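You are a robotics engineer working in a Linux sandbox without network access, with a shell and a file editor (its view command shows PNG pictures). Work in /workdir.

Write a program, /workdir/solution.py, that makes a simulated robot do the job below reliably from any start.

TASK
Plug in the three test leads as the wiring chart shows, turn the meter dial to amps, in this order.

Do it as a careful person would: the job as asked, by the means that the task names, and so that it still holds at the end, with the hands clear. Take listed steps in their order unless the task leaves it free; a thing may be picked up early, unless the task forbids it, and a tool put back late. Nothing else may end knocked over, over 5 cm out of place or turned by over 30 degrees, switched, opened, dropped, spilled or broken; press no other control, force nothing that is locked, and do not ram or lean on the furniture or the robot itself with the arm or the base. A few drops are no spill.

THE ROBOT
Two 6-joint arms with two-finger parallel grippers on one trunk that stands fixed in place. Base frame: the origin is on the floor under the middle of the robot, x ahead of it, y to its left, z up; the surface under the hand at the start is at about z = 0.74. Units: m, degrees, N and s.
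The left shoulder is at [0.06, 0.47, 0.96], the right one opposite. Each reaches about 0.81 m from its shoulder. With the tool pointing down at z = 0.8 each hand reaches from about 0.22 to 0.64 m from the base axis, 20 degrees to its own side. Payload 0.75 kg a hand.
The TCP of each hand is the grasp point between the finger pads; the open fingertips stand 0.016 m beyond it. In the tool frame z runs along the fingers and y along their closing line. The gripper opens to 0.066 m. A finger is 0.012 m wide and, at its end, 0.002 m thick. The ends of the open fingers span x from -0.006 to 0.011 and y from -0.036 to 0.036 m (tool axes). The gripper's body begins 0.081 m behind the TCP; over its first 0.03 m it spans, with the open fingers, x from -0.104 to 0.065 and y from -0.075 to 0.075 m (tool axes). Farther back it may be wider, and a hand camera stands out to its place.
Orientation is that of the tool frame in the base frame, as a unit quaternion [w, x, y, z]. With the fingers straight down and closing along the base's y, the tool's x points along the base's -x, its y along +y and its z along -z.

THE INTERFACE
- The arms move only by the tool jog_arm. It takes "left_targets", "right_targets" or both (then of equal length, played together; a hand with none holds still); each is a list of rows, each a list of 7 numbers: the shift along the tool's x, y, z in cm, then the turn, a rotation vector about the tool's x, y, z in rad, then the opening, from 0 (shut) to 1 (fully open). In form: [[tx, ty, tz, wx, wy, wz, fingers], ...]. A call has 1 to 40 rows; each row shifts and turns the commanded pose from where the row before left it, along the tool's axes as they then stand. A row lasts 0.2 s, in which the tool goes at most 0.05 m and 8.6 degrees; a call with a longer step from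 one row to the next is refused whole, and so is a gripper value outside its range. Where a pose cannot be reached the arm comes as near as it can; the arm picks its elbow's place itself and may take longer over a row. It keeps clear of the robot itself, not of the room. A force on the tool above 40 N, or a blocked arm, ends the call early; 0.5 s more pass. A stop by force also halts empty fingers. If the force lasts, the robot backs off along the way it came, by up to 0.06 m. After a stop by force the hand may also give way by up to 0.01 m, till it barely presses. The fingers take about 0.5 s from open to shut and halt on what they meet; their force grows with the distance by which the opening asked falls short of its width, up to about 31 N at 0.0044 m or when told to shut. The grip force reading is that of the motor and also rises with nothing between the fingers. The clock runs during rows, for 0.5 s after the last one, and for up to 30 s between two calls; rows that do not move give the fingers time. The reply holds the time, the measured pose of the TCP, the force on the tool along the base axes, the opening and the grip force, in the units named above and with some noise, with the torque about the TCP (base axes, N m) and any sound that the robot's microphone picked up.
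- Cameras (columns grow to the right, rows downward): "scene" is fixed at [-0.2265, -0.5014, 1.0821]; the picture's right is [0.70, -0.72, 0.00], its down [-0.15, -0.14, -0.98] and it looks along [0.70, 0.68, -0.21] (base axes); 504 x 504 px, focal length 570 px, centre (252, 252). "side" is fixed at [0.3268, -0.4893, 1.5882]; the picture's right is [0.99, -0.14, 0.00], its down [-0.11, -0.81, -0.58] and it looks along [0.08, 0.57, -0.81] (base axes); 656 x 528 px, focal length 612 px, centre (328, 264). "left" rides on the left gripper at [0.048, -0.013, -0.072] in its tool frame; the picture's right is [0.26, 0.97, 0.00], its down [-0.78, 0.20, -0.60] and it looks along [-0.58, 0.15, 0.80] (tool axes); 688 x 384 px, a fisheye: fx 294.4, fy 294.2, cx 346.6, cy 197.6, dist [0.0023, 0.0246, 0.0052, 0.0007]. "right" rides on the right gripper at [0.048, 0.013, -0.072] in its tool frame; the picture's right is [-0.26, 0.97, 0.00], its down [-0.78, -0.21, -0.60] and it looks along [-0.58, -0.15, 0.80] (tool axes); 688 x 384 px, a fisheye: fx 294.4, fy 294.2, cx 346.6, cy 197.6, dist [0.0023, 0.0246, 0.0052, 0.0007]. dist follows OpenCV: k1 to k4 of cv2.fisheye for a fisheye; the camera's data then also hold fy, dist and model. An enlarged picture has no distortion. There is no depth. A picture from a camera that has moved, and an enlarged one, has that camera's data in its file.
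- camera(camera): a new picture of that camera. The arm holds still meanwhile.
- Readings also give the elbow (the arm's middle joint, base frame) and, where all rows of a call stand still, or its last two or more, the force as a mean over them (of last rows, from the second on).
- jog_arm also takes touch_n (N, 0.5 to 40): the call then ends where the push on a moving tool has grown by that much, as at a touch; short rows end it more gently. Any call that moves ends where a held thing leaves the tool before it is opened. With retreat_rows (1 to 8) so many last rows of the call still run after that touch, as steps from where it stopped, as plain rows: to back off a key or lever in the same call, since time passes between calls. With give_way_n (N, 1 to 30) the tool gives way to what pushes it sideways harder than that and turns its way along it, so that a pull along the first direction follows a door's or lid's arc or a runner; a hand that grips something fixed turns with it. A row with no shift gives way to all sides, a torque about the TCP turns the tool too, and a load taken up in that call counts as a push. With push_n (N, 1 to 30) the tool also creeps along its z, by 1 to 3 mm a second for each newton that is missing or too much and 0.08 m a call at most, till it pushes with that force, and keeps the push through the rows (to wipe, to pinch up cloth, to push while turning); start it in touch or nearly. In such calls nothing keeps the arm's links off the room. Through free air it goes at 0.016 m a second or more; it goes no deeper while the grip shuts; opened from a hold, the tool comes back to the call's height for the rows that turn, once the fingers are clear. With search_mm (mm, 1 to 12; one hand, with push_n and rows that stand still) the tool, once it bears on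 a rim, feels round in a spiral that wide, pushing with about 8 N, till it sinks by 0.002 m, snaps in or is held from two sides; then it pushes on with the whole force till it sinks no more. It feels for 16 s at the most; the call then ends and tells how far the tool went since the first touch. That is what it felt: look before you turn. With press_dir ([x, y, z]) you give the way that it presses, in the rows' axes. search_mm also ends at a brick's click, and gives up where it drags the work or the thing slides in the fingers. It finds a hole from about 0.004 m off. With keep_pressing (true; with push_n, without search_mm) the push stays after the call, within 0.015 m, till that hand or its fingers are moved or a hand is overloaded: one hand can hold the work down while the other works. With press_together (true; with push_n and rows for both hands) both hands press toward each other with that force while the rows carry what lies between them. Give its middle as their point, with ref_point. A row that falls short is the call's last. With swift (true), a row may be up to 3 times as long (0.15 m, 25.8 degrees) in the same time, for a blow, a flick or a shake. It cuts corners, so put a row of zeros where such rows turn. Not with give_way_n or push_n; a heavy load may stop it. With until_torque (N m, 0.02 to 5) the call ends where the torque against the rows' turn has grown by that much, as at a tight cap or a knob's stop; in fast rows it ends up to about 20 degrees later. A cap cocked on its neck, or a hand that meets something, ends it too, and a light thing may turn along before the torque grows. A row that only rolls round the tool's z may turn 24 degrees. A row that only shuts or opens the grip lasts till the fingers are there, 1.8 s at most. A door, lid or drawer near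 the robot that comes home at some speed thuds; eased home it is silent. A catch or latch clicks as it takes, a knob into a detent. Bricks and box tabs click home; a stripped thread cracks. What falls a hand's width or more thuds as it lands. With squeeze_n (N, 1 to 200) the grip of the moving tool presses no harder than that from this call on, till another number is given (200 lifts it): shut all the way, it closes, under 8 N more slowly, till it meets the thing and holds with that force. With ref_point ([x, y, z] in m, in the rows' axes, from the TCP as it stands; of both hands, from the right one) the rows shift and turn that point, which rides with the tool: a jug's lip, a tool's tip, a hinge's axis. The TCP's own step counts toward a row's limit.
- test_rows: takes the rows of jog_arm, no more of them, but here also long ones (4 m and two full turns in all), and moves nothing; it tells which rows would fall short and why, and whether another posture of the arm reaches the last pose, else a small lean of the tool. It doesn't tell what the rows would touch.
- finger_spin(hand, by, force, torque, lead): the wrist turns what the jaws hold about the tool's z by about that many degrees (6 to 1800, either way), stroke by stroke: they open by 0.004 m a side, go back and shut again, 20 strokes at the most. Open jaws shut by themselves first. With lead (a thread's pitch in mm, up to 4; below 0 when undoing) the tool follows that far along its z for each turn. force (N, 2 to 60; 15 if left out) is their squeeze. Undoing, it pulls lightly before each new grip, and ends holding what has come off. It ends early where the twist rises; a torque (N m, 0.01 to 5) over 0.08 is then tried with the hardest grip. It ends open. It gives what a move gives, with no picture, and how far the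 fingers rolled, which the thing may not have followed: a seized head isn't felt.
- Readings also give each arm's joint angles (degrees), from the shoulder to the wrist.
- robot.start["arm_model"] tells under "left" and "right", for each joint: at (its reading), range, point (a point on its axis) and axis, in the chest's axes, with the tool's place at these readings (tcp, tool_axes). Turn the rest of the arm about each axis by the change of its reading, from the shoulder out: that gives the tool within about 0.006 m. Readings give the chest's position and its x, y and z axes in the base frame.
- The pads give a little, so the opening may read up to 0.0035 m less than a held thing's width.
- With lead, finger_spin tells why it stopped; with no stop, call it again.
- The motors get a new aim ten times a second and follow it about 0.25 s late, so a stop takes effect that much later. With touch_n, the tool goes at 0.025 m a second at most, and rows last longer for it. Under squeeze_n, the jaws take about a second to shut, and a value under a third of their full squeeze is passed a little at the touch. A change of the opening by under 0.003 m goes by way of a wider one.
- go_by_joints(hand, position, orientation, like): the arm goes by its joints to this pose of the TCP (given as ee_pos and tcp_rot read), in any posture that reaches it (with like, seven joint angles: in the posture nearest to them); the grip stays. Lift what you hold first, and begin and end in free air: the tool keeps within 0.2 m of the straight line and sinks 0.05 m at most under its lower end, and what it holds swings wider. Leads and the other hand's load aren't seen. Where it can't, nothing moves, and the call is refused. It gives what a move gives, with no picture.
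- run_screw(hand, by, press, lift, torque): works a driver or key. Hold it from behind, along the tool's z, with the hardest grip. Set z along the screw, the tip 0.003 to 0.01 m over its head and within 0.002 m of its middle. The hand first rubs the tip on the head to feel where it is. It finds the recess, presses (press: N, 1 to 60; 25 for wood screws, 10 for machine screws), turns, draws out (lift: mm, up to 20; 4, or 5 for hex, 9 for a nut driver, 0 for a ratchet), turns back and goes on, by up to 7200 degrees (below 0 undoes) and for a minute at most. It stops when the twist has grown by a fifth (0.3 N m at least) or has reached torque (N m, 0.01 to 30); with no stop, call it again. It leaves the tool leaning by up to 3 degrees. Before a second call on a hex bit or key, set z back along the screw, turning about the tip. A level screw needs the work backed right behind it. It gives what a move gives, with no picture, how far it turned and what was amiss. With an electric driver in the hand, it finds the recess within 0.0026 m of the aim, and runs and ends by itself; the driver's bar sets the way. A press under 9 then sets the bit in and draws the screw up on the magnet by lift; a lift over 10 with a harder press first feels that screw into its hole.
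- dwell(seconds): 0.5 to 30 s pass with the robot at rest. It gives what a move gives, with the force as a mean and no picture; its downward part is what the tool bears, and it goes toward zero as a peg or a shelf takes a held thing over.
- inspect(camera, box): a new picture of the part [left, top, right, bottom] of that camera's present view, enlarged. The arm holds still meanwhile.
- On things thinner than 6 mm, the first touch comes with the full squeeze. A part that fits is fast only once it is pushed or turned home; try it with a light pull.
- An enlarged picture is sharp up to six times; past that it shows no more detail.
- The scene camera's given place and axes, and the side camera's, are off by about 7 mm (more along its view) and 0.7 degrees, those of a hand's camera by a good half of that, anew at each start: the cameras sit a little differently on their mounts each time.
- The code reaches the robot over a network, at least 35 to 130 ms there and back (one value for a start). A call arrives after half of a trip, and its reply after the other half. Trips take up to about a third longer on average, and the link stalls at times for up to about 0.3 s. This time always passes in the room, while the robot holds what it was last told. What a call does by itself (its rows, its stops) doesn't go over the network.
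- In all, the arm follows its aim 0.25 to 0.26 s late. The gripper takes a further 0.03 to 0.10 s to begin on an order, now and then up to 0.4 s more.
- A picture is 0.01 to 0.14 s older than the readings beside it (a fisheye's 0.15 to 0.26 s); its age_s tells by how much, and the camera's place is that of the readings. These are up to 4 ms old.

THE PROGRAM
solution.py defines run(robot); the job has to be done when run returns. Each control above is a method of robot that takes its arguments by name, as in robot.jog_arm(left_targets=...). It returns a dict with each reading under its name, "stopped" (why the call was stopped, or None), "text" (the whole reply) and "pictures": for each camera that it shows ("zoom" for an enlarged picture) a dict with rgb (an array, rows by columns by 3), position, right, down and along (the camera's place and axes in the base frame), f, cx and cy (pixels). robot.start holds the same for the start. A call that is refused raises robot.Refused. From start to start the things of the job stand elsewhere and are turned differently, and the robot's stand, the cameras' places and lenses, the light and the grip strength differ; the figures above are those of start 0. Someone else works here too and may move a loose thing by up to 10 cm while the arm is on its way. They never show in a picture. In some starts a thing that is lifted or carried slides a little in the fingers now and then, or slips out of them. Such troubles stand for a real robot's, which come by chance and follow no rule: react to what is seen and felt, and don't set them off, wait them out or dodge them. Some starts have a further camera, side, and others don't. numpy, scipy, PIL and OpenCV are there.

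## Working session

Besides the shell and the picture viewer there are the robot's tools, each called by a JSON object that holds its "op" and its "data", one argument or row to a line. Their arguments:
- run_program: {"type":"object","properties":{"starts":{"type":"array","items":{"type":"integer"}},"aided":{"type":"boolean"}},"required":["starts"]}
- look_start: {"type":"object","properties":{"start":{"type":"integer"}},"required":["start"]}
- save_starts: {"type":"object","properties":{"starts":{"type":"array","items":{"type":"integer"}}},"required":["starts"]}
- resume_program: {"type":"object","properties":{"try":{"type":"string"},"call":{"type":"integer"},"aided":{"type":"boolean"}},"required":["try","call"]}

Start 0 reads:
time: 0.0
left_ee_pos: [0.3743, 0.1876, 1.012]
left_tcp_rot: [-0.004, 0.0, 1.0, 0.005]
left_wrist_force: [-0.6, 0.5, 0.0]
left_wrist_torque: [-0.02, 0.01, -0.02]
left_width: 0.0659
left_grip_force: 0.1
left_joint angles: [42.0, 13.1, 0.0, 82.0, 0.0, 85.6, 41.9]
left_elbow: [0.1541, 0.386, 1.2389]
right_ee_pos: [0.3312, -0.1246, 1.0123]
right_tcp_rot: [-0.003, -0.001, 1.0, -0.004]
right_wrist_force: [0.2, 0.7, -0.5]
right_wrist_torque: [0.01, 0.01, -0.01]
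right_width: 0.0659
right_grip_force: 0.0
right_joint angles: [51.9, 16.4, 0.0, 77.2, 0.1, 87.1, 51.7]
right_elbow: [0.1479, -0.358, 1.2308]
chest position: [-0.0, -0.0, 0.96]
chest axes: [[1.0, 0.0, 0.0], [0.0, 1.0, 0.0], [0.0, 0.0, 1.0]]
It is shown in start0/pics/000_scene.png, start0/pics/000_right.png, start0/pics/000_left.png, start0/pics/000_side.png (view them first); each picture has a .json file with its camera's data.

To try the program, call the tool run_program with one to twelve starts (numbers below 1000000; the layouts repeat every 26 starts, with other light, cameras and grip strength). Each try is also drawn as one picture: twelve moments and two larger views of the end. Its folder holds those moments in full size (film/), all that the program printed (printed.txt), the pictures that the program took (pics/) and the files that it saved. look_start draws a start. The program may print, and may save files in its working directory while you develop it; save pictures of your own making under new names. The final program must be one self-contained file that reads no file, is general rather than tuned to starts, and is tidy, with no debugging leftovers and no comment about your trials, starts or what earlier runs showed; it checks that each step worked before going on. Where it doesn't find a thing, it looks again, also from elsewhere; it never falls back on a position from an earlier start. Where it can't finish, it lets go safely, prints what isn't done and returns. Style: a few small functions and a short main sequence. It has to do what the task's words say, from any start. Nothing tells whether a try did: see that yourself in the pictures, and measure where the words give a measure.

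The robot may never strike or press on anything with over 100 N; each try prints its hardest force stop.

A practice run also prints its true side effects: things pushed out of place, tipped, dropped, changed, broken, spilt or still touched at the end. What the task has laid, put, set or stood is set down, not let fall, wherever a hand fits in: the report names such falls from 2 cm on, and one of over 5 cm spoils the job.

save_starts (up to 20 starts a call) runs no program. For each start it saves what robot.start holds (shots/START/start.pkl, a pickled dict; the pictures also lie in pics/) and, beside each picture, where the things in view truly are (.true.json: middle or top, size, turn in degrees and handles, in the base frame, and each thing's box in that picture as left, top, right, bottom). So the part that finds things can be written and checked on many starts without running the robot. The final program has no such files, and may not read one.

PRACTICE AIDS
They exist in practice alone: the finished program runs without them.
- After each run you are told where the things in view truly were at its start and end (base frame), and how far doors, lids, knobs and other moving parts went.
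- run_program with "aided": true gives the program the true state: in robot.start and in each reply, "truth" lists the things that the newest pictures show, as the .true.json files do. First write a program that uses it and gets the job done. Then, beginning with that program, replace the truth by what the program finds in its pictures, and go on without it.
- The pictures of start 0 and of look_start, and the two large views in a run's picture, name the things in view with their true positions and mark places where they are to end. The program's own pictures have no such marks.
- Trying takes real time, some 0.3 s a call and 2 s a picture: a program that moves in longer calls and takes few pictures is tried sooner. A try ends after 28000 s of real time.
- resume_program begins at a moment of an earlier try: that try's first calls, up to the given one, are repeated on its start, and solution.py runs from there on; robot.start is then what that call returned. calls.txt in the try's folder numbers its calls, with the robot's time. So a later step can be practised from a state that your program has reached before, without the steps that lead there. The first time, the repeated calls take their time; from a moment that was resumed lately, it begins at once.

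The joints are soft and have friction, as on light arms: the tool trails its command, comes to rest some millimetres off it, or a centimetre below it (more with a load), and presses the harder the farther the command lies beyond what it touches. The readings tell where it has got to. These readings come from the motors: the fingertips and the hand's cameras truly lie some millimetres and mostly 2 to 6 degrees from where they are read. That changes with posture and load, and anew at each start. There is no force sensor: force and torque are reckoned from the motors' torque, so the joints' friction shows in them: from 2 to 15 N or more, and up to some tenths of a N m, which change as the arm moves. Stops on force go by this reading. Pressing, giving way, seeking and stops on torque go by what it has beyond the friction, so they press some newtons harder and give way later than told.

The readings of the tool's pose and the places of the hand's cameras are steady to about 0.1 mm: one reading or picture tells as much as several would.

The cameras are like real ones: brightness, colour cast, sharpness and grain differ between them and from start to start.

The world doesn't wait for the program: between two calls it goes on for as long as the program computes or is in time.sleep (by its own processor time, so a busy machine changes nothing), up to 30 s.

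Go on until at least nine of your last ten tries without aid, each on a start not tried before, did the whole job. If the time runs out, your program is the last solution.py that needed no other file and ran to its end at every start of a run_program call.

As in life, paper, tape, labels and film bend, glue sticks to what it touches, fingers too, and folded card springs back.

```bash
cd /workdir; ls -laR . | head -50; cat start0/pics/*.json; nproc; free -g; python3 -V; python3 -c "import cv2, scipy, numpy; print(cv2.__version__, scipy.__version__, numpy.__version__)"; pip list 2>/dev/null
```

```text
.:
total 16
drwxr-xr-x  4 agent agent 4096 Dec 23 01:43 .
drwxr-xr-x 22 root  root  4096 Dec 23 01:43 ..
drwxr-xr-x  2 agent agent 4096 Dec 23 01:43 pics
drwxr-xr-x  3 agent agent 4096 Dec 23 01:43 start0

./pics:
total 8
drwxr-xr-x 2 agent agent 4096 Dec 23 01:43 .
drwxr-xr-x 4 agent agent 4096 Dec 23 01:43 ..

./start0:
total 12
drwxr-xr-x 3 agent agent 4096 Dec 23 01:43 .
drwxr-xr-x 4 agent agent 4096 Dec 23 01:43 ..
drwxr-xr-x 2 agent agent 4096 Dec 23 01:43 pics

./start0/pics:
total 1596
drwxr-xr-x 2 agent agent   4096 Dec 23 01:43 .
drwxr-xr-x 3 agent agent   4096 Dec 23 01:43 ..
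-rw-r--r-- 1 agent agent    272 Jan  1  1970 000_left.json
-rw-r--r-- 1 agent agent 355333 Jan  1  1970 000_left.png
-rw-r--r-- 1 agent agent    275 Jan  1  1970 000_right.json
-rw-r--r-- 1 agent agent 400066 Jan  1  1970 000_right.png
-rw-r--r-- 1 agent agent    200 Jan  1  1970 000_scene.json
-rw-r--r-- 1 agent agent 363052 Jan  1  1970 000_scene.png
-rw-r--r-- 1 agent agent    198 Jan  1  1970 000_side.json
-rw-r--r-- 1 agent agent 483556 Jan  1  1970 000_side.png
{"position": [0.3268, 0.1745, 1.0851], "right": [-0.2551, 0.9669, 0.0097], "down": [0.7808, 0.2001, 0.5919], "along": [0.5703, 0.1586, -0.806], "f": 294.4, "cx": 346.6, "cy": 197.6, "fy": 294.2, "dist": [0.0023, 0.0246, 0.0052, 0.0007], "model": "fisheye", "age_s": 0.154}{"position": [0.2831, -0.1106, 1.0854], "right": [0.2542, 0.9671, -0.0114], "down": [0.7804, -0.1982, 0.593], "along": [0.5712, -0.1596, -0.8051], "f": 294.4, "cx": 346.6, "cy": 197.6, "fy": 294.2, "dist": [0.0023, 0.0246, 0.0052, 0.0007], "model": "fisheye", "age_s": 0.183}{"position": [-0.2265, -0.5014, 1.0821], "right": [0.6974, -0.7167, 0.0], "down": [-0.1472, -0.1432, -0.9787], "along": [0.7014, 0.6826, -0.2054], "f": 569.7, "cx": 252.0, "cy": 252.0, "age_s": 0.104}{"position": [0.3268, -0.4893, 1.5882], "right": [0.9902, -0.1395, 0.0], "down": [-0.1136, -0.8069, -0.5797], "along": [0.0808, 0.574, -0.8149], "f": 611.5, "cx": 328.0, "cy": 264.0, "age_s": 0.107}2
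               total        used        free      shared  buff/cache   available
Mem:               3           0           3           0           0           3
Swap:              0           0           0
Python 3.13.15
4.12.0 1.16.1 2.3.5
```

View /workdir/start0/pics/000_scene.png

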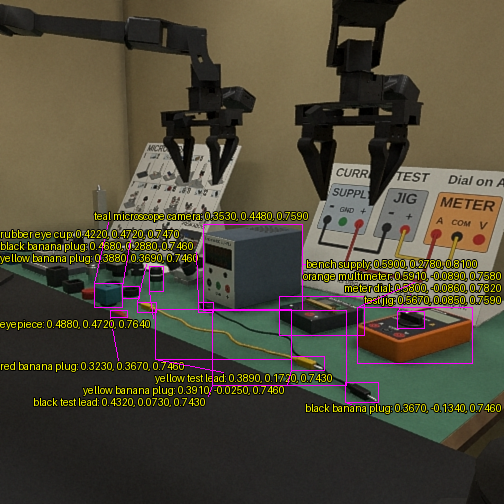

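View /workdir/start0/pics/000_side.png

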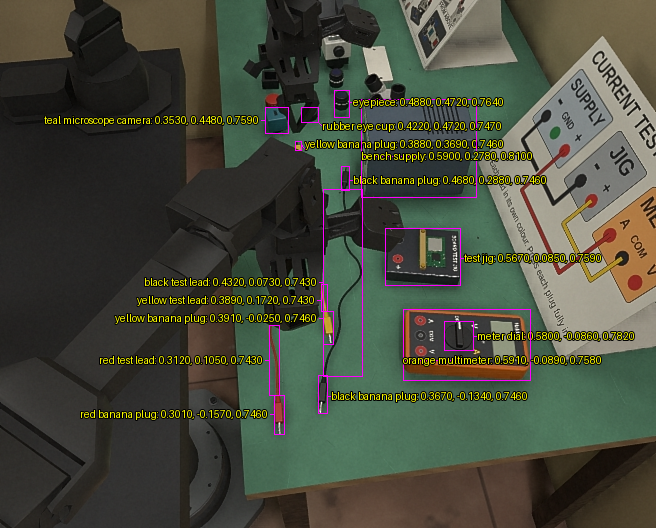

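View /workdir/start0/pics/000_left.png

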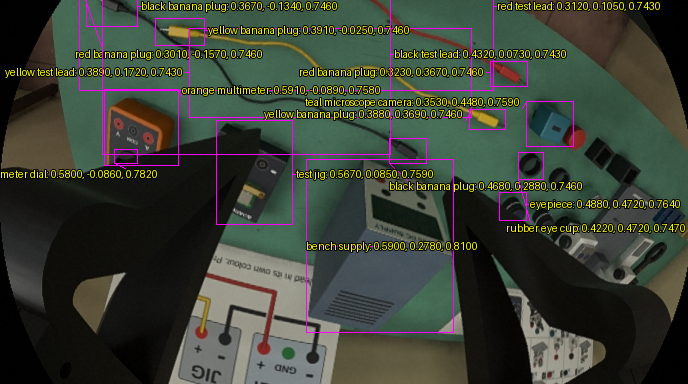

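View /workdir/start0/pics/000_right.png

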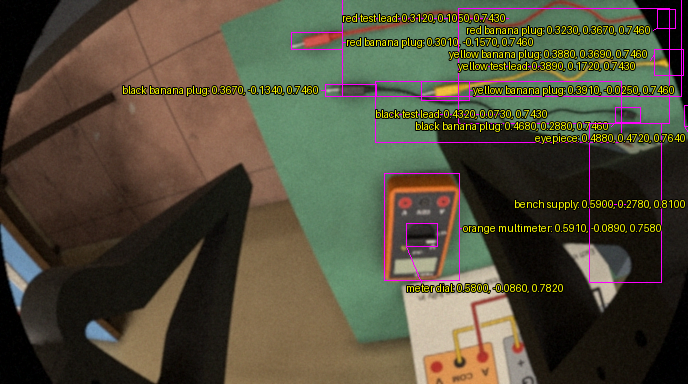

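{"op": "save_starts", "data": {
  "starts": [0,1,2,3,4,5,6,7,8,9,10,11,12,13,14,15,16,17,18,19]
}}

```text
shots/0: start.pkl, pics/000_scene.true.json, pics/000_right.true.json, pics/000_left.true.json, pics/000_side.true.json
shots/1: start.pkl, pics/000_scene.true.json, pics/000_right.true.json, pics/000_left.true.json, pics/000_side.true.json
shots/2: start.pkl, pics/000_scene.true.json, pics/000_right.true.json, pics/000_left.true.json, pics/000_side.true.json
shots/3: start.pkl, pics/000_scene.true.json, pics/000_right.true.json, pics/000_left.true.json, pics/000_side.true.json
shots/4: start.pkl, pics/000_scene.true.json, pics/000_right.true.json, pics/000_left.true.json, pics/000_side.true.json
shots/5: start.pkl, pics/000_scene.true.json, pics/000_right.true.json, pics/000_left.true.json, pics/000_side.true.json
shots/6: start.pkl, pics/000_scene.true.json, pics/000_right.true.json, pics/000_left.true.json, pics/000_side.true.json
shots/7: start.pkl, pics/000_scene.true.json, pics/000_right.true.json, pics/000_left.true.json, pics/000_side.true.json
shots/8: start.pkl, pics/000_scene.true.json, pics/000_right.true.json, pics/000_left.true.json, pics/000_side.true.json
shots/9: start.pkl, pics/000_scene.true.json, pics/000_right.true.json, pics/000_left.true.json, pics/000_side.true.json
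shots/10: start.pkl, pics/000_scene.true.json, pics/000_right.true.json, pics/000_left.true.json, pics/000_side.true.json
shots/11: start.pkl, pics/000_scene.true.json, pics/000_right.true.json, pics/000_left.true.json, pics/000_side.true.json
shots/12: start.pkl, pics/000_scene.true.json, pics/000_right.true.json, pics/000_left.true.json, pics/000_side.true.json
shots/13: start.pkl, pics/000_scene.true.json, pics/000_right.true.json, pics/000_left.true.json, pics/000_side.true.json
shots/14: start.pkl, pics/000_scene.true.json, pics/000_right.true.json, pics/000_left.true.json, pics/000_side.true.json
shots/15: start.pkl, pics/000_scene.true.json, pics/000_right.true.json, pics/000_left.true.json, pics/000_side.true.json
shots/16: start.pkl, pics/000_scene.true.json, pics/000_right.true.json, pics/000_left.true.json, pics/000_side.true.json
shots/17: start.pkl, pics/000_scene.true.json, pics/000_right.true.json, pics/000_left.true.json, pics/000_side.true.json
shots/18: start.pkl, pics/000_scene.true.json, pics/000_right.true.json, pics/000_left.true.json, pics/000_side.true.json
shots/19: start.pkl, pics/000_scene.true.json, pics/000_right.true.json, pics/000_left.true.json, pics/000_side.true.json
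```

```bash
cd /workdir; ls -R shots | head -40; ls pics | head; cat shots/0/pics/*side*.true.json
```

```text
shots:
0
1
10
11
12
13
14
15
16
17
18
19
2
3
4
5
6
7
8
9

shots/0:
pics
start.pkl

shots/0/pics:
000_left.json
000_left.png
000_left.true.json
000_right.json
000_right.png
000_right.true.json
000_scene.json
000_scene.png
000_scene.true.json
000_side.json
000_side.png
000_side.true.json

{"time_s": 0.0, "things": [{"name": "red test lead", "centre": [0.312, 0.105, 0.743], "corners": [[0.302, -0.13, 0.746], [0.322, 0.34, 0.746], [0.322, 0.34, 0.746], [0.302, -0.13, 0.746]], "top_z": 0.746, "box": [269, 325, 279, 395]}, {"name": "red banana plug", "centre": [0.323, 0.367, 0.746], "size": [0.012, 0.012, 0.058], "yaw": -87.0, "tilt": 90, "foot_top_z": [0.74, 0.752]}, {"name": "red banana plug", "centre": [0.301, -0.157, 0.746], "size": [0.012, 0.012, 0.058], "yaw": -109.0, "tilt": 90, "foot_top_z": [0.74, 0.752], "box": [274, 395, 284, 434]}, {"name": "yellow test lead", "centre": [0.389, 0.172, 0.743], "corners": [[0.391, 0.002, 0.746], [0.388, 0.342, 0.746], [0.388, 0.342, 0.746], [0.391, 0.002, 0.746]], "top_z": 0.746, "box": [321, 284, 327, 311]}, {"name": "yellow banana plug", "centre": [0.388, 0.369, 0.746], "size": [0.012, 0.012, 0.058], "yaw": -72.0, "tilt": 90, "foot_top_z": [0.74, 0.752], "box": [295, 141, 301, 150]}, {"name": "yellow banana plug", "centre": [0.391, -0.025, 0.746], "size": [0.012, 0.012, 0.058], "yaw": -103.0, "tilt": 90, "foot_top_z": [0.74, 0.752], "box": [323, 311, 333, 344]}, {"name": "black test lead", "centre": [0.432, 0.073, 0.743], "corners": [[0.461, 0.262, 0.746], [0.461, 0.262, 0.746], [0.373, -0.108, 0.746], [0.373, -0.108, 0.746]], "top_z": 0.746, "box": [323, 189, 362, 376]}, {"name": "black banana plug", "centre": [0.468, 0.288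, 0.746], "size": [0.012, 0.012, 0.058], "yaw": 102.0, "tilt": 90, "foot_top_z": [0.74, 0.752], "box": [341, 166, 349, 190]}, {"name": "black banana plug", "centre": [0.367, -0.134, 0.746], "size": [0.012, 0.012, 0.058], "yaw": 59.0, "tilt": 90, "foot_top_z": [0.74, 0.752], "box": [318, 375, 327, 413]}, {"name": "meter dial", "centre": [0.58, -0.086, 0.782], "handles": [[0.58, -0.086, 0.787]], "moves": "turns", "axis": [0.0, 0.0, -1.0], "pivot": [0.58, -0.086, 0.776], "now": 0.0, "shut_open": [0.0, 135.0], "box": [444, 321, 473, 350]}, {"name": "bench supply", "centre": [0.59, 0.278, 0.81], "size": [0.104, 0.18, 0.14], "yaw": -96.0, "tilt": 0, "foot_top_z": [0.74, 0.88], "box": [361, 99, 476, 197]}, {"name": "test jig", "centre": [0.567, 0.085, 0.759], "size": [0.096, 0.12, 0.038], "yaw": -103.0, "tilt": 0, "foot_top_z": [0.74, 0.778], "box": [385, 228, 460, 285]}, {"name": "teal microscope camera", "centre": [0.353, 0.448, 0.759], "size": [0.038, 0.038, 0.038], "yaw": -84.0, "tilt": 0, "foot_top_z": [0.74, 0.778], "box": [265, 107, 288, 133]}, {"name": "orange multimeter", "centre": [0.591, -0.089, 0.758], "size": [0.094, 0.182, 0.036], "yaw": -102.0, "tilt": 0, "foot_top_z": [0.74, 0.776], "box": [403, 309, 530, 380]}, {"name": "rubber eye cup", "centre": [0.422, 0.472, 0.747], "size": [0.034, 0.034, 0.015], "yaw": -90.0, "tilt": 0, "foot_top_z": [0.74, 0.755], "box": [301, 107, 318, 122]}, {"name": "eyepiece", "centre": [0.488, 0.472, 0.764], "size": [0.03, 0.03, 0.049], "yaw": -90.0, "tilt": 0, "foot_top_z": [0.74, 0.789], "box": [334, 90, 349, 117]}]}
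```

{"op": "save_starts", "data": {
  "starts": [20,21,22,23,24,25,26,27,28,29,30,31,32,33,34,35,36,37,38,39]
}}

```text
shots/20: start.pkl, pics/000_scene.true.json, pics/000_right.true.json, pics/000_left.true.json, pics/000_side.true.json
shots/21: start.pkl, pics/000_scene.true.json, pics/000_right.true.json, pics/000_left.true.json, pics/000_side.true.json
shots/22: start.pkl, pics/000_scene.true.json, pics/000_right.true.json, pics/000_left.true.json, pics/000_side.true.json
shots/23: start.pkl, pics/000_scene.true.json, pics/000_right.true.json, pics/000_left.true.json, pics/000_side.true.json
shots/24: start.pkl, pics/000_scene.true.json, pics/000_right.true.json, pics/000_left.true.json, pics/000_side.true.json
shots/25: start.pkl, pics/000_scene.true.json, pics/000_right.true.json, pics/000_left.true.json, pics/000_side.true.json
shots/26: start.pkl, pics/000_scene.true.json, pics/000_right.true.json, pics/000_left.true.json, pics/000_side.true.json
shots/27: start.pkl, pics/000_scene.true.json, pics/000_right.true.json, pics/000_left.true.json, pics/000_side.true.json
shots/28: start.pkl, pics/000_scene.true.json, pics/000_right.true.json, pics/000_left.true.json, pics/000_side.true.json
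shots/29: start.pkl, pics/000_scene.true.json, pics/000_right.true.json, pics/000_left.true.json, pics/000_side.true.json
shots/30: start.pkl, pics/000_scene.true.json, pics/000_right.true.json, pics/000_left.true.json, pics/000_side.true.json
shots/31: start.pkl, pics/000_scene.true.json, pics/000_right.true.json, pics/000_left.true.json, pics/000_side.true.json
shots/32: start.pkl, pics/000_scene.true.json, pics/000_right.true.json, pics/000_left.true.json, pics/000_side.true.json
shots/33: start.pkl, pics/000_scene.true.json, pics/000_right.true.json, pics/000_left.true.json, pics/000_side.true.json
shots/34: start.pkl, pics/000_scene.true.json, pics/000_right.true.json, pics/000_left.true.json, pics/000_side.true.json
shots/35: start.pkl, pics/000_scene.true.json, pics/000_right.true.json, pics/000_left.true.json, pics/000_side.true.json
shots/36: start.pkl, pics/000_scene.true.json, pics/000_right.true.json, pics/000_left.true.json, pics/000_side.true.json
shots/37: start.pkl, pics/000_scene.true.json, pics/000_right.true.json, pics/000_left.true.json, pics/000_side.true.json
shots/38: start.pkl, pics/000_scene.true.json, pics/000_right.true.json, pics/000_left.true.json, pics/000_side.true.json
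shots/39: start.pkl, pics/000_scene.true.json, pics/000_right.true.json, pics/000_left.true.json, pics/000_side.true.json
```

```bash
cd /workdir; mkdir -p tools; cat > tools/summ.py <<'E'
import json,glob,pickle,os,numpy as np
for s in range(0,28):
    T={}
    for f in glob.glob(f'shots/{s}/pics/*.true.json'):
        for t in json.load(open(f))['things']:
            T[(t['name'],tuple(t['centre']))]=t
    st=pickle.load(open(f'shots/{s}/start.pkl','rb'))
    print('==',s,list(st['pictures']),st['left_ee_pos'],st['right_ee_pos'],st['chest position'])
    for k,t in sorted(T.items()):
        if any(w in k[0] for w in('supply','jig','meter')):
            print('   ',k,t.get('size'),t.get('yaw'),t.get('now'),t.get('shut_open'),t.get('foot_top_z'))
E
python3 tools/summ.py; python3 - <<'E'
import pickle
st=pickle.load(open('/workdir/shots/0/start.pkl','rb'))
for k,v in st.items():
    if k!='pictures': print(k,v)
print({k:(v if k!='rgb' else v.shape) for k,v in st['pictures']['left'].items()})
E
```

```text
== 0 ['scene', 'right', 'left', 'side'] [0.3743, 0.1876, 1.012] [0.3312, -0.1246, 1.0123] [-0.0, -0.0, 0.96]
    ('bench supply', (0.59, 0.278, 0.81)) [0.104, 0.18, 0.14] -96.0 None None [0.74, 0.88]
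    ('meter dial', (0.58, -0.086, 0.782)) None None 0.0 [0.0, 135.0] None
    ('orange multimeter', (0.591, -0.089, 0.758)) [0.094, 0.182, 0.036] -102.0 None None [0.74, 0.776]
    ('test jig', (0.567, 0.085, 0.759)) [0.096, 0.12, 0.038] -103.0 None None [0.74, 0.778]
== 1 ['scene', 'right', 'left', 'side'] [0.2732, 0.0976, 1.0575] [0.3563, -0.2185, 1.0493] [-0.0, 0.0001, 0.9601]
    ('bench supply', (0.543, 0.259, 0.81)) [0.104, 0.18, 0.14] -76.0 None None [0.74, 0.88]
    ('meter dial', (0.556, -0.094, 0.782)) None None 0.0 [0.0, 135.0] None
    ('orange multimeter', (0.568, -0.092, 0.758)) [0.094, 0.182, 0.036] -80.0 None None [0.74, 0.776]
    ('test jig', (0.551, 0.047, 0.759)) [0.096, 0.12, 0.038] -96.0 None None [0.74, 0.778]
== 2 ['scene', 'right', 'left', 'side'] [0.3248, 0.1418, 1.0391] [0.2694, -0.1073, 1.0892] [0.0001, 0.0002, 0.96]
    ('bench supply', (0.656, 0.252, 0.81)) [0.104, 0.18, 0.14] -63.0 None None [0.74, 0.88]
    ('meter dial', (0.521, -0.107, 0.782)) None None 0.0 [0.0, 135.0] None
    ('orange multimeter', (0.533, -0.107, 0.758)) [0.094, 0.182, 0.036] -91.0 None None [0.74, 0.776]
    ('test jig', (0.597, 0.026, 0.759)) [0.096, 0.12, 0.038] -77.0 None None [0.74, 0.778]
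== 3 ['scene', 'right', 'left', 'side'] [0.2822, 0.0704, 1.0886] [0.3708, -0.2419, 1.0699] [0.0, 0.0001, 0.96]
    ('meter dial', (0.56, -0.136, 0.782)) None None 0.0 [0.0, 135.0] None
    ('orange multimeter', (0.572, -0.134, 0.758)) [0.094, 0.182, 0.036] -82.0 None None [0.74, 0.776]
    ('test jig', (0.529, 0.021, 0.759)) [0.096, 0.12, 0.038] -68.0 None None [0.74, 0.778]
== 4 ['scene', 'right', 'left', 'side'] [0.3433, 0.087, 1.0121] [0.2942, -0.1971, 1.1286] [-0.0, 0.0001, 0.96]
    ('bench supply', (0.681, 0.248, 0.81)) [0.104, 0.18, 0.14] -75.0 None None [0.74, 0.88]
    ('meter dial', (0.535, -0.154, 0.782)) None None 0.0 [0.0, 135.0] None
    ('orange multimeter', (0.547, -0.158, 0.758)) [0.094, 0.182, 0.036] -112.0 None None [0.74, 0.776]
    ('test jig', (0.54, 0.066, 0.759)) [0.096, 0.12, 0.038] -75.0 None None [0.74, 0.778]
== 5 ['scene', 'right', 'left', 'side'] [0.2872, 0.0439, 1.0641] [0.3276, -0.3108, 1.0393] [-0.0001, 0.0001, 0.96]
    ('bench supply', (0.619, 0.101, 0.81)) [0.104, 0.18, 0.14] -116.0 None None [0.74, 0.88]
    ('meter dial', (0.557, -0.192, 0.782)) None None 0.0 [0.0, 135.0] None
    ('orange multimeter', (0.569, -0.192, 0.758)) [0.094, 0.182, 0.036] -90.0 None None [0.74, 0.776]
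== 6 ['scene', 'right', 'left', 'side'] [0.3516, 0.0407, 1.0104] [0.307, -0.2848, 1.1289] [-0.0, -0.0001, 0.96]
    ('bench supply', (0.642, 0.134, 0.81)) [0.104, 0.18, 0.14] -74.0 None None [0.74, 0.88]
    ('meter dial', (0.525, -0.218, 0.782)) None None 0.0 [0.0, 135.0] None
    ('orange multimeter', (0.537, -0.219, 0.758)) [0.094, 0.182, 0.036] -96.0 None None [0.74, 0.776]
    ('test jig', (0.498, -0.071, 0.759)) [0.096, 0.12, 0.038] -91.0 None None [0.74, 0.778]
== 7 ['scene', 'right', 'left', 'side'] [0.313, 0.1663, 1.0794] [0.3274, -0.1344, 1.012] [-0.0001, -0.0002, 0.9599]
    ('bench supply', (0.597, 0.271, 0.81)) [0.104, 0.18, 0.14] -72.0 None None [0.74, 0.88]
    ('meter dial', (0.567, -0.128, 0.782)) None None 0.0 [0.0, 135.0] None
    ('orange multimeter', (0.578, -0.13, 0.758)) [0.094, 0.182, 0.036] -103.0 None None [0.74, 0.776]
    ('test jig', (0.578, 0.089, 0.759)) [0.096, 0.12, 0.038] -55.0 None None [0.74, 0.778]
== 8 ['scene', 'right', 'left', 'side'] [0.2628, 0.1224, 1.0731] [0.324, -0.144, 1.0659] [0.0002, -0.0001, 0.9597]
    ('meter dial', (0.532, -0.068, 0.782)) None None 0.0 [0.0, 135.0] None
    ('orange multimeter', (0.544, -0.07, 0.758)) [0.094, 0.182, 0.036] -101.0 None None [0.74, 0.776]
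    ('test jig', (0.565, 0.079, 0.759)) [0.096, 0.12, 0.038] -106.0 None None [0.74, 0.778]
== 9 ['scene', 'right', 'left', 'side'] [0.3301, 0.1274, 1.0128] [0.3198, -0.1521, 1.0443] [-0.0, -0.0002, 0.9601]
    ('bench supply', (0.56, 0.243, 0.81)) [0.104, 0.18, 0.14] -59.0 None None [0.74, 0.88]
    ('meter dial', (0.536, -0.131, 0.782)) None None 0.0 [0.0, 135.0] None
    ('orange multimeter', (0.547, -0.134, 0.758)) [0.094, 0.182, 0.036] -103.0 None None [0.74, 0.776]
    ('test jig', (0.573, 0.038, 0.759)) [0.096, 0.12, 0.038] -63.0 None None [0.74, 0.778]
== 10 ['scene', 'right', 'left', 'side'] [0.2831, 0.0635, 1.0444] [0.2781, -0.2198, 1.1312] [0.0, 0.0001, 0.9602]
    ('bench supply', (0.576, 0.162, 0.81)) [0.104, 0.18, 0.14] -83.0 None None [0.74, 0.88]
    ('meter dial', (0.552, -0.19, 0.782)) None None 0.0 [0.0, 135.0] None
    ('test jig', (0.603, -0.013, 0.759)) [0.096, 0.12, 0.038] -74.0 None None [0.74, 0.778]
== 11 ['scene', 'right', 'left', 'side'] [0.3498, 0.0549, 1.0111] [0.3507, -0.3281, 1.1396] [-0.0002, 0.0001, 0.9599]
    ('bench supply', (0.56, 0.142, 0.81)) [0.104, 0.18, 0.14] -84.0 None None [0.74, 0.88]
    ('meter dial', (0.531, -0.226, 0.782)) None None 0.0 [0.0, 135.0] None
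    ('test jig', (0.576, -0.06, 0.759)) [0.096, 0.12, 0.038] -106.0 None None [0.74, 0.778]
== 12 ['scene', 'right', 'left', 'side'] [0.3306, 0.1277, 1.0124] [0.3203, -0.1513, 1.0335] [-0.0001, 0.0002, 0.9601]
    ('bench supply', (0.564, 0.209, 0.81)) [0.104, 0.18, 0.14] -83.0 None None [0.74, 0.88]
    ('meter dial', (0.568, -0.125, 0.782)) None None 0.0 [0.0, 135.0] None
    ('orange multimeter', (0.58, -0.125, 0.758)) [0.094, 0.182, 0.036] -92.0 None None [0.74, 0.776]
    ('test jig', (0.537, 0.024, 0.759)) [0.096, 0.12, 0.038] -79.0 None None [0.74, 0.778]
== 13 ['scene', 'right', 'left', 'side'] [0.2902, -0.0065, 1.0105] [0.3126, -0.3848, 1.1328] [-0.0001, -0.0, 0.9601]
    ('bench supply', (0.595, 0.059, 0.81)) [0.104, 0.18, 0.14] -77.0 None None [0.74, 0.88]
    ('meter dial', (0.572, -0.277, 0.782)) None None 0.0 [0.0, 135.0] None
    ('test jig', (0.573, -0.125, 0.759)) [0.096, 0.12, 0.038] -74.0 None None [0.74, 0.778]
== 14 ['scene', 'right', 'left', 'side'] [0.3889, 0.2659, 1.0427] [0.3418, -0.0917, 1.0115] [-0.0, -0.0, 0.9599]
    ('bench supply', (0.579, 0.278, 0.81)) [0.104, 0.18, 0.14] -96.0 None None [0.74, 0.88]
    ('meter dial', (0.54, -0.069, 0.782)) None None 0.0 [0.0, 135.0] None
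    ('orange multimeter', (0.552, -0.072, 0.758)) [0.094, 0.182, 0.036] -105.0 None None [0.74, 0.776]
    ('test jig', (0.522, 0.11, 0.759)) [0.096, 0.12, 0.038] -81.0 None None [0.74, 0.778]
== 15 ['scene', 'right', 'left', 'side'] [0.2856, 0.053, 1.0608] [0.344, -0.2381, 1.0906] [-0.0, 0.0001, 0.9599]
    ('bench supply', (0.59, 0.171, 0.81)) [0.104, 0.18, 0.14] -90.0 None None [0.74, 0.88]
    ('meter dial', (0.522, -0.174, 0.782)) None None 0.0 [0.0, 135.0] None
    ('orange multimeter', (0.534, -0.174, 0.758)) [0.094, 0.182, 0.036] -89.0 None None [0.74, 0.776]
    ('test jig', (0.572, -0.027, 0.759)) [0.096, 0.12, 0.038] -118.0 None None [0.74, 0.778]
== 16 ['scene', 'right', 'left', 'side'] [0.3447, 0.0816, 1.011] [0.2944, -0.1969, 1.0969] [0.0001, -0.0, 0.9601]
    ('bench supply', (0.618, 0.148, 0.81)) [0.104, 0.18, 0.14] -88.0 None None [0.74, 0.88]
    ('meter dial', (0.574, -0.212, 0.782)) None None 0.0 [0.0, 135.0] None
    ('test jig', (0.611, -0.061, 0.759)) [0.096, 0.12, 0.038] -109.0 None None [0.74, 0.778]
== 17 ['scene', 'right', 'left', 'side'] [0.3534, 0.0228, 1.0098] [0.391, -0.3295, 1.0589] [-0.0001, -0.0, 0.9602]
    ('bench supply', (0.656, 0.163, 0.81)) [0.104, 0.18, 0.14] -77.0 None None [0.74, 0.88]
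    ('meter dial', (0.578, -0.215, 0.782)) None None 0.0 [0.0, 135.0] None
    ('orange multimeter', (0.589, -0.216, 0.758)) [0.094, 0.182, 0.036] -97.0 None None [0.74, 0.776]
    ('test jig', (0.601, -0.057, 0.759)) [0.096, 0.12, 0.038] -104.0 None None [0.74, 0.778]
== 18 ['scene', 'right', 'left', 'side'] [0.2871, 0.0436, 1.0778] [0.3627, -0.277, 1.0656] [0.0, 0.0, 0.9599]
    ('meter dial', (0.554, -0.189, 0.782)) None None 0.0 [0.0, 135.0] None
    ('orange multimeter', (0.566, -0.189, 0.758)) [0.094, 0.182, 0.036] -92.0 None None [0.74, 0.776]
    ('test jig', (0.581, -0.049, 0.759)) [0.096, 0.12, 0.038] -112.0 None None [0.74, 0.778]
== 19 ['scene', 'right', 'left', 'side'] [0.3361, 0.1108, 1.0503] [0.3173, -0.1573, 1.0758] [0.0, 0.0, 0.9599]
    ('bench supply', (0.57, 0.269, 0.81)) [0.104, 0.18, 0.14] -75.0 None None [0.74, 0.88]
    ('meter dial', (0.506, -0.083, 0.782)) None None 0.0 [0.0, 135.0] None
    ('orange multimeter', (0.518, -0.083, 0.758)) [0.094, 0.182, 0.036] -93.0 None None [0.74, 0.776]
    ('test jig', (0.524, 0.049, 0.759)) [0.096, 0.12, 0.038] -89.0 None None [0.74, 0.778]
== 20 ['scene', 'right', 'left', 'side'] [0.2892, 0.0264, 1.039] [0.3466, -0.2993, 1.0614] [-0.0001, 0.0, 0.9599]
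    ('bench supply', (0.571, 0.091, 0.81)) [0.104, 0.18, 0.14] -95.0 None None [0.74, 0.88]
    ('meter dial', (0.529, -0.213, 0.782)) None None 0.0 [0.0, 135.0] None
    ('orange multimeter', (0.541, -0.213, 0.758)) [0.094, 0.182, 0.036] -88.0 None None [0.74, 0.776]
    ('test jig', (0.584, -0.075, 0.759)) [0.096, 0.12, 0.038] -74.0 None None [0.74, 0.778]
== 21 ['scene', 'right', 'left', 'side'] [0.3509, 0.0444, 1.0108] [0.3071, -0.2843, 1.1332] [0.0001, -0.0001, 0.96]
    ('bench supply', (0.572, 0.133, 0.81)) [0.104, 0.18, 0.14] -74.0 None None [0.74, 0.88]
    ('meter dial', (0.512, -0.255, 0.782)) None None 0.0 [0.0, 135.0] None
    ('test jig', (0.516, -0.095, 0.759)) [0.096, 0.12, 0.038] -96.0 None None [0.74, 0.778]
== 22 ['scene', 'right', 'left', 'side'] [0.3538, 0.0241, 1.0098] [0.392, -0.4205, 1.1053] [-0.0001, 0.0001, 0.9599]
    ('bench supply', (0.6, 0.132, 0.81)) [0.104, 0.18, 0.14] -79.0 None None [0.74, 0.88]
    ('meter dial', (0.551, -0.24, 0.782)) None None 0.0 [0.0, 135.0] None
    ('orange multimeter', (0.563, -0.242, 0.758)) [0.094, 0.182, 0.036] -103.0 None None [0.74, 0.776]
    ('test jig', (0.52, -0.067, 0.759)) [0.096, 0.12, 0.038] -84.0 None None [0.74, 0.778]
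== 23 ['scene', 'right', 'left', 'side'] [0.2894, 0.0224, 1.0644] [0.3966, -0.3278, 1.0951] [0.0, 0.0001, 0.9601]
    ('bench supply', (0.571, 0.137, 0.81)) [0.104, 0.18, 0.14] -70.0 None None [0.74, 0.88]
    ('meter dial', (0.521, -0.234, 0.782)) None None 0.0 [0.0, 135.0] None
    ('orange multimeter', (0.533, -0.232, 0.758)) [0.094, 0.182, 0.036] -82.0 None None [0.74, 0.776]
    ('test jig', (0.547, -0.063, 0.759)) [0.096, 0.12, 0.038] -84.0 None None [0.74, 0.778]
== 24 ['scene', 'right', 'left', 'side'] [0.3393, 0.1026, 1.0474] [0.345, -0.2369, 1.0441] [0.0003, -0.0, 0.9599]
    ('bench supply', (0.58, 0.194, 0.81)) [0.104, 0.18, 0.14] -80.0 None None [0.74, 0.88]
    ('meter dial', (0.596, -0.139, 0.782)) None None 0.0 [0.0, 135.0] None
    ('orange multimeter', (0.608, -0.137, 0.758)) [0.094, 0.182, 0.036] -83.0 None None [0.74, 0.776]
    ('test jig', (0.582, 0.0, 0.759)) [0.096, 0.12, 0.038] -76.0 None None [0.74, 0.778]
== 25 ['scene', 'right', 'left', 'side'] [0.3533, 0.0254, 1.0108] [0.4381, -0.3932, 1.0748] [0.0, -0.0002, 0.9598]
    ('bench supply', (0.603, 0.082, 0.81)) [0.104, 0.18, 0.14] -95.0 None None [0.74, 0.88]
    ('meter dial', (0.596, -0.254, 0.782)) None None 0.0 [0.0, 135.0] None
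    ('orange multimeter', (0.608, -0.254, 0.758)) [0.094, 0.182, 0.036] -87.0 None None [0.74, 0.776]
    ('test jig', (0.557, -0.079, 0.759)) [0.096, 0.12, 0.038] -68.0 None None [0.74, 0.778]
== 26 ['scene', 'right', 'left', 'side'] [0.3277, 0.1357, 1.012] [0.3278, -0.1332, 1.0125] [-0.0001, 0.0, 0.9599]
    ('bench supply', (0.59, 0.278, 0.81)) [0.104, 0.18, 0.14] -96.0 None None [0.74, 0.88]
    ('meter dial', (0.58, -0.086, 0.782)) None None 0.0 [0.0, 135.0] None
    ('orange multimeter', (0.591, -0.089, 0.758)) [0.094, 0.182, 0.036] -102.0 None None [0.74, 0.776]
    ('test jig', (0.567, 0.085, 0.759)) [0.096, 0.12, 0.038] -103.0 None None [0.74, 0.778]
== 27 ['scene', 'right', 'left', 'side'] [0.272, 0.1012, 1.0762] [0.3267, -0.1366, 1.0514] [0.0002, -0.0, 0.9601]
    ('bench supply', (0.543, 0.259, 0.81)) [0.104, 0.18, 0.14] -76.0 None None [0.74, 0.88]
    ('meter dial', (0.556, -0.094, 0.782)) None None 0.0 [0.0, 135.0] None
    ('orange multimeter', (0.568, -0.092, 0.758)) [0.094, 0.182, 0.036] -80.0 None None [0.74, 0.776]
    ('test jig', (0.551, 0.047, 0.759)) [0.096, 0.12, 0.038] -96.0 None None [0.74, 0.778]
stopped None
text time: 0.0
left_ee_pos: [0.3743, 0.1876, 1.012]
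left_tcp_rot: [-0.004, 0.0, 1.0, 0.005]
left_wrist_force: [-0.6, 0.5, 0.0]
left_wrist_torque: [-0.02, 0.01, -0.02]
left_width: 0.0659
left_grip_force: 0.1
left_joint angles: [42.0, 13.1, 0.0, 82.0, 0.0, 85.6, 41.9]
left_elbow: [0.1541, 0.386, 1.2389]
right_ee_pos: [0.3312, -0.1246, 1.0123]
right_tcp_rot: [-0.003, -0.001, 1.0, -0.004]
right_wrist_force: [0.2, 0.7, -0.5]
right_wrist_torque: [0.01, 0.01, -0.01]
right_width: 0.0659
right_grip_force: 0.0
right_joint angles: [51.9, 16.4, 0.0, 77.2, 0.1, 87.1, 51.7]
right_elbow: [0.1479, -0.358, 1.2308]
chest position: [-0.0, -0.0, 0.96]
chest axes: [[1.0, 0.0, 0.0], [0.0, 1.0, 0.0], [0.0, 0.0, 1.0]]
time 0.0
left_ee_pos [0.3743, 0.1876, 1.012]
left_tcp_rot [-0.004, 0.0, 1.0, 0.005]
left_wrist_force [-0.6, 0.5, 0.0]
left_wrist_torque [-0.02, 0.01, -0.02]
left_width 0.0659
left_grip_force 0.1
left_joint angles [42.0, 13.1, 0.0, 82.0, 0.0, 85.6, 41.9]
left_elbow [0.1541, 0.386, 1.2389]
right_ee_pos [0.3312, -0.1246, 1.0123]
right_tcp_rot [-0.003, -0.001, 1.0, -0.004]
right_wrist_force [0.2, 0.7, -0.5]
right_wrist_torque [0.01, 0.01, -0.01]
right_width 0.0659
right_grip_force 0.0
right_joint angles [51.9, 16.4, 0.0, 77.2, 0.1, 87.1, 51.7]
right_elbow [0.1479, -0.358, 1.2308]
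chest position [-0.0, -0.0, 0.96]
chest axes [[1.0, 0.0, 0.0], [0.0, 1.0, 0.0], [0.0, 0.0, 1.0]]
arm_model {'left': {'at': [41.96, 13.1, 0.0, 82.02, -0.04, 85.62, 41.88], 'range': [[-175.0, 175.0], [-104.0, 70.0], [0.0, 0.0], [2.0, 178.0], [-175.0, 175.0], [-105.0, 126.0], [-175.0, 175.0]], 'point': [[0.06, 0.47, -0.048], [0.06, 0.47, 0.0], [0.06, 0.47, 0.0], [0.1537, 0.3857, 0.2787], [0.3018, 0.2526, 0.2608], [0.3759, 0.186, 0.2519], [0.3749, 0.1869, 0.1471]], 'axis': [[0.0, 0.0, -1.0], [0.6686, 0.7436, 0.0], [0.0, 0.0, 0.0], [0.6686, 0.7436, 0.0], [-0.7406, 0.6659, 0.0894], [0.6687, 0.7436, 0.0006], [0.0092, -0.0091, 0.9999]], 'slides': [False, False, False, False, False, False, False], 'tcp': [0.3741, 0.1878, 0.0521], 'tool_axes': [[-1.0, 0.0006, 0.0084], [0.0007, 1.0, 0.0091], [-0.0084, 0.0091, -0.9999]]}, 'right': {'at': [51.85, 16.43, 0.0, 77.16, 0.06, 87.1, 51.69], 'range': [[-175.0, 175.0], [-104.0, 70.0], [0.0, 0.0], [2.0, 178.0], [-175.0, 175.0], [-105.0, 126.0], [-175.0, 175.0]], 'point': [[0.06, -0.47, -0.0481], [0.06, -0.47, 0.0], [0.06, -0.47, 0.0], [0.1477, -0.3584, 0.2709], [0.271, -0.2014, 0.2584], [0.3326, -0.1229, 0.2522], [0.3318, -0.1238, 0.1474]], 'axis': [[0.0, 0.0, 1.0], [-0.7864, 0.6177, 0.0], [0.0, 0.0, 0.0], [-0.7864, 0.6177, 0.0], [0.6165, 0.7849, -0.0625], [-0.7864, 0.6177, 0.0011], [-0.0082, -0.0087, -0.9999]], 'slides': [False, False, False, False, False, False, False], 'tcp': [0.3311, -0.1246, 0.0524], 'tool_axes': [[-1.0, -0.0019, 0.0074], [-0.0019, 1.0, -0.0087], [-0.0074, -0.0087, -0.9999]]}}
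{'position': array([0.3268, 0.1745, 1.0851]), 'right': array([-0.2551,  0.9669,  0.0097]), 'down': array([0.7808, 0.2001, 0.5919]), 'along': array([ 0.5703,  0.1586, -0.806 ]), 'f': 294.4, 'cx': 346.6, 'cy': 197.6, 'fy': 294.2, 'dist': array([0.0023, 0.0246, 0.0052, 0.0007]), 'model': 'fisheye', 'age_s': 0.154, 'rgb': (384, 688, 3)}
```

```bash
cd /workdir; mkdir -p v; cat > tools/mont.py <<'E'
import sys,cv2,numpy as np
def mont(ims,cols,scale=1.0,labels=None):
    ims=[cv2.resize(i,None,fx=scale,fy=scale,interpolation=cv2.INTER_AREA if scale<1 else cv2.INTER_CUBIC) for i in ims]
    h=max(i.shape[0] for i in ims);w=max(i.shape[1] for i in ims)
    rows=(len(ims)+cols-1)//cols
    M=np.zeros((rows*h,cols*w,3),np.uint8)
    for k,i in enumerate(ims):
        r,c=divmod(k,cols); M[r*h:r*h+i.shape[0],c*w:c*w+i.shape[1]]=i
        if labels: cv2.putText(M,str(labels[k]),(c*w+3,r*h+14),0,0.5,(0,255,255),1)
    return M
if __name__=='__main__':
    out,cols,scale=sys.argv[1],int(sys.argv[2]),float(sys.argv[3])
    fs=sys.argv[4:]
    cv2.imwrite(out,mont([cv2.imread(f) for f in fs],cols,scale,[f[-26:] for f in fs]))
E
python3 tools/mont.py v/a.png 3 1 shots/{0,1,2,3,4,5}/pics/000_scene.png;python3 tools/mont.py v/b.png 3 0.9 shots/{0,1,2,3,4,5}/pics/000_side.png
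```

```text
(no output)
```

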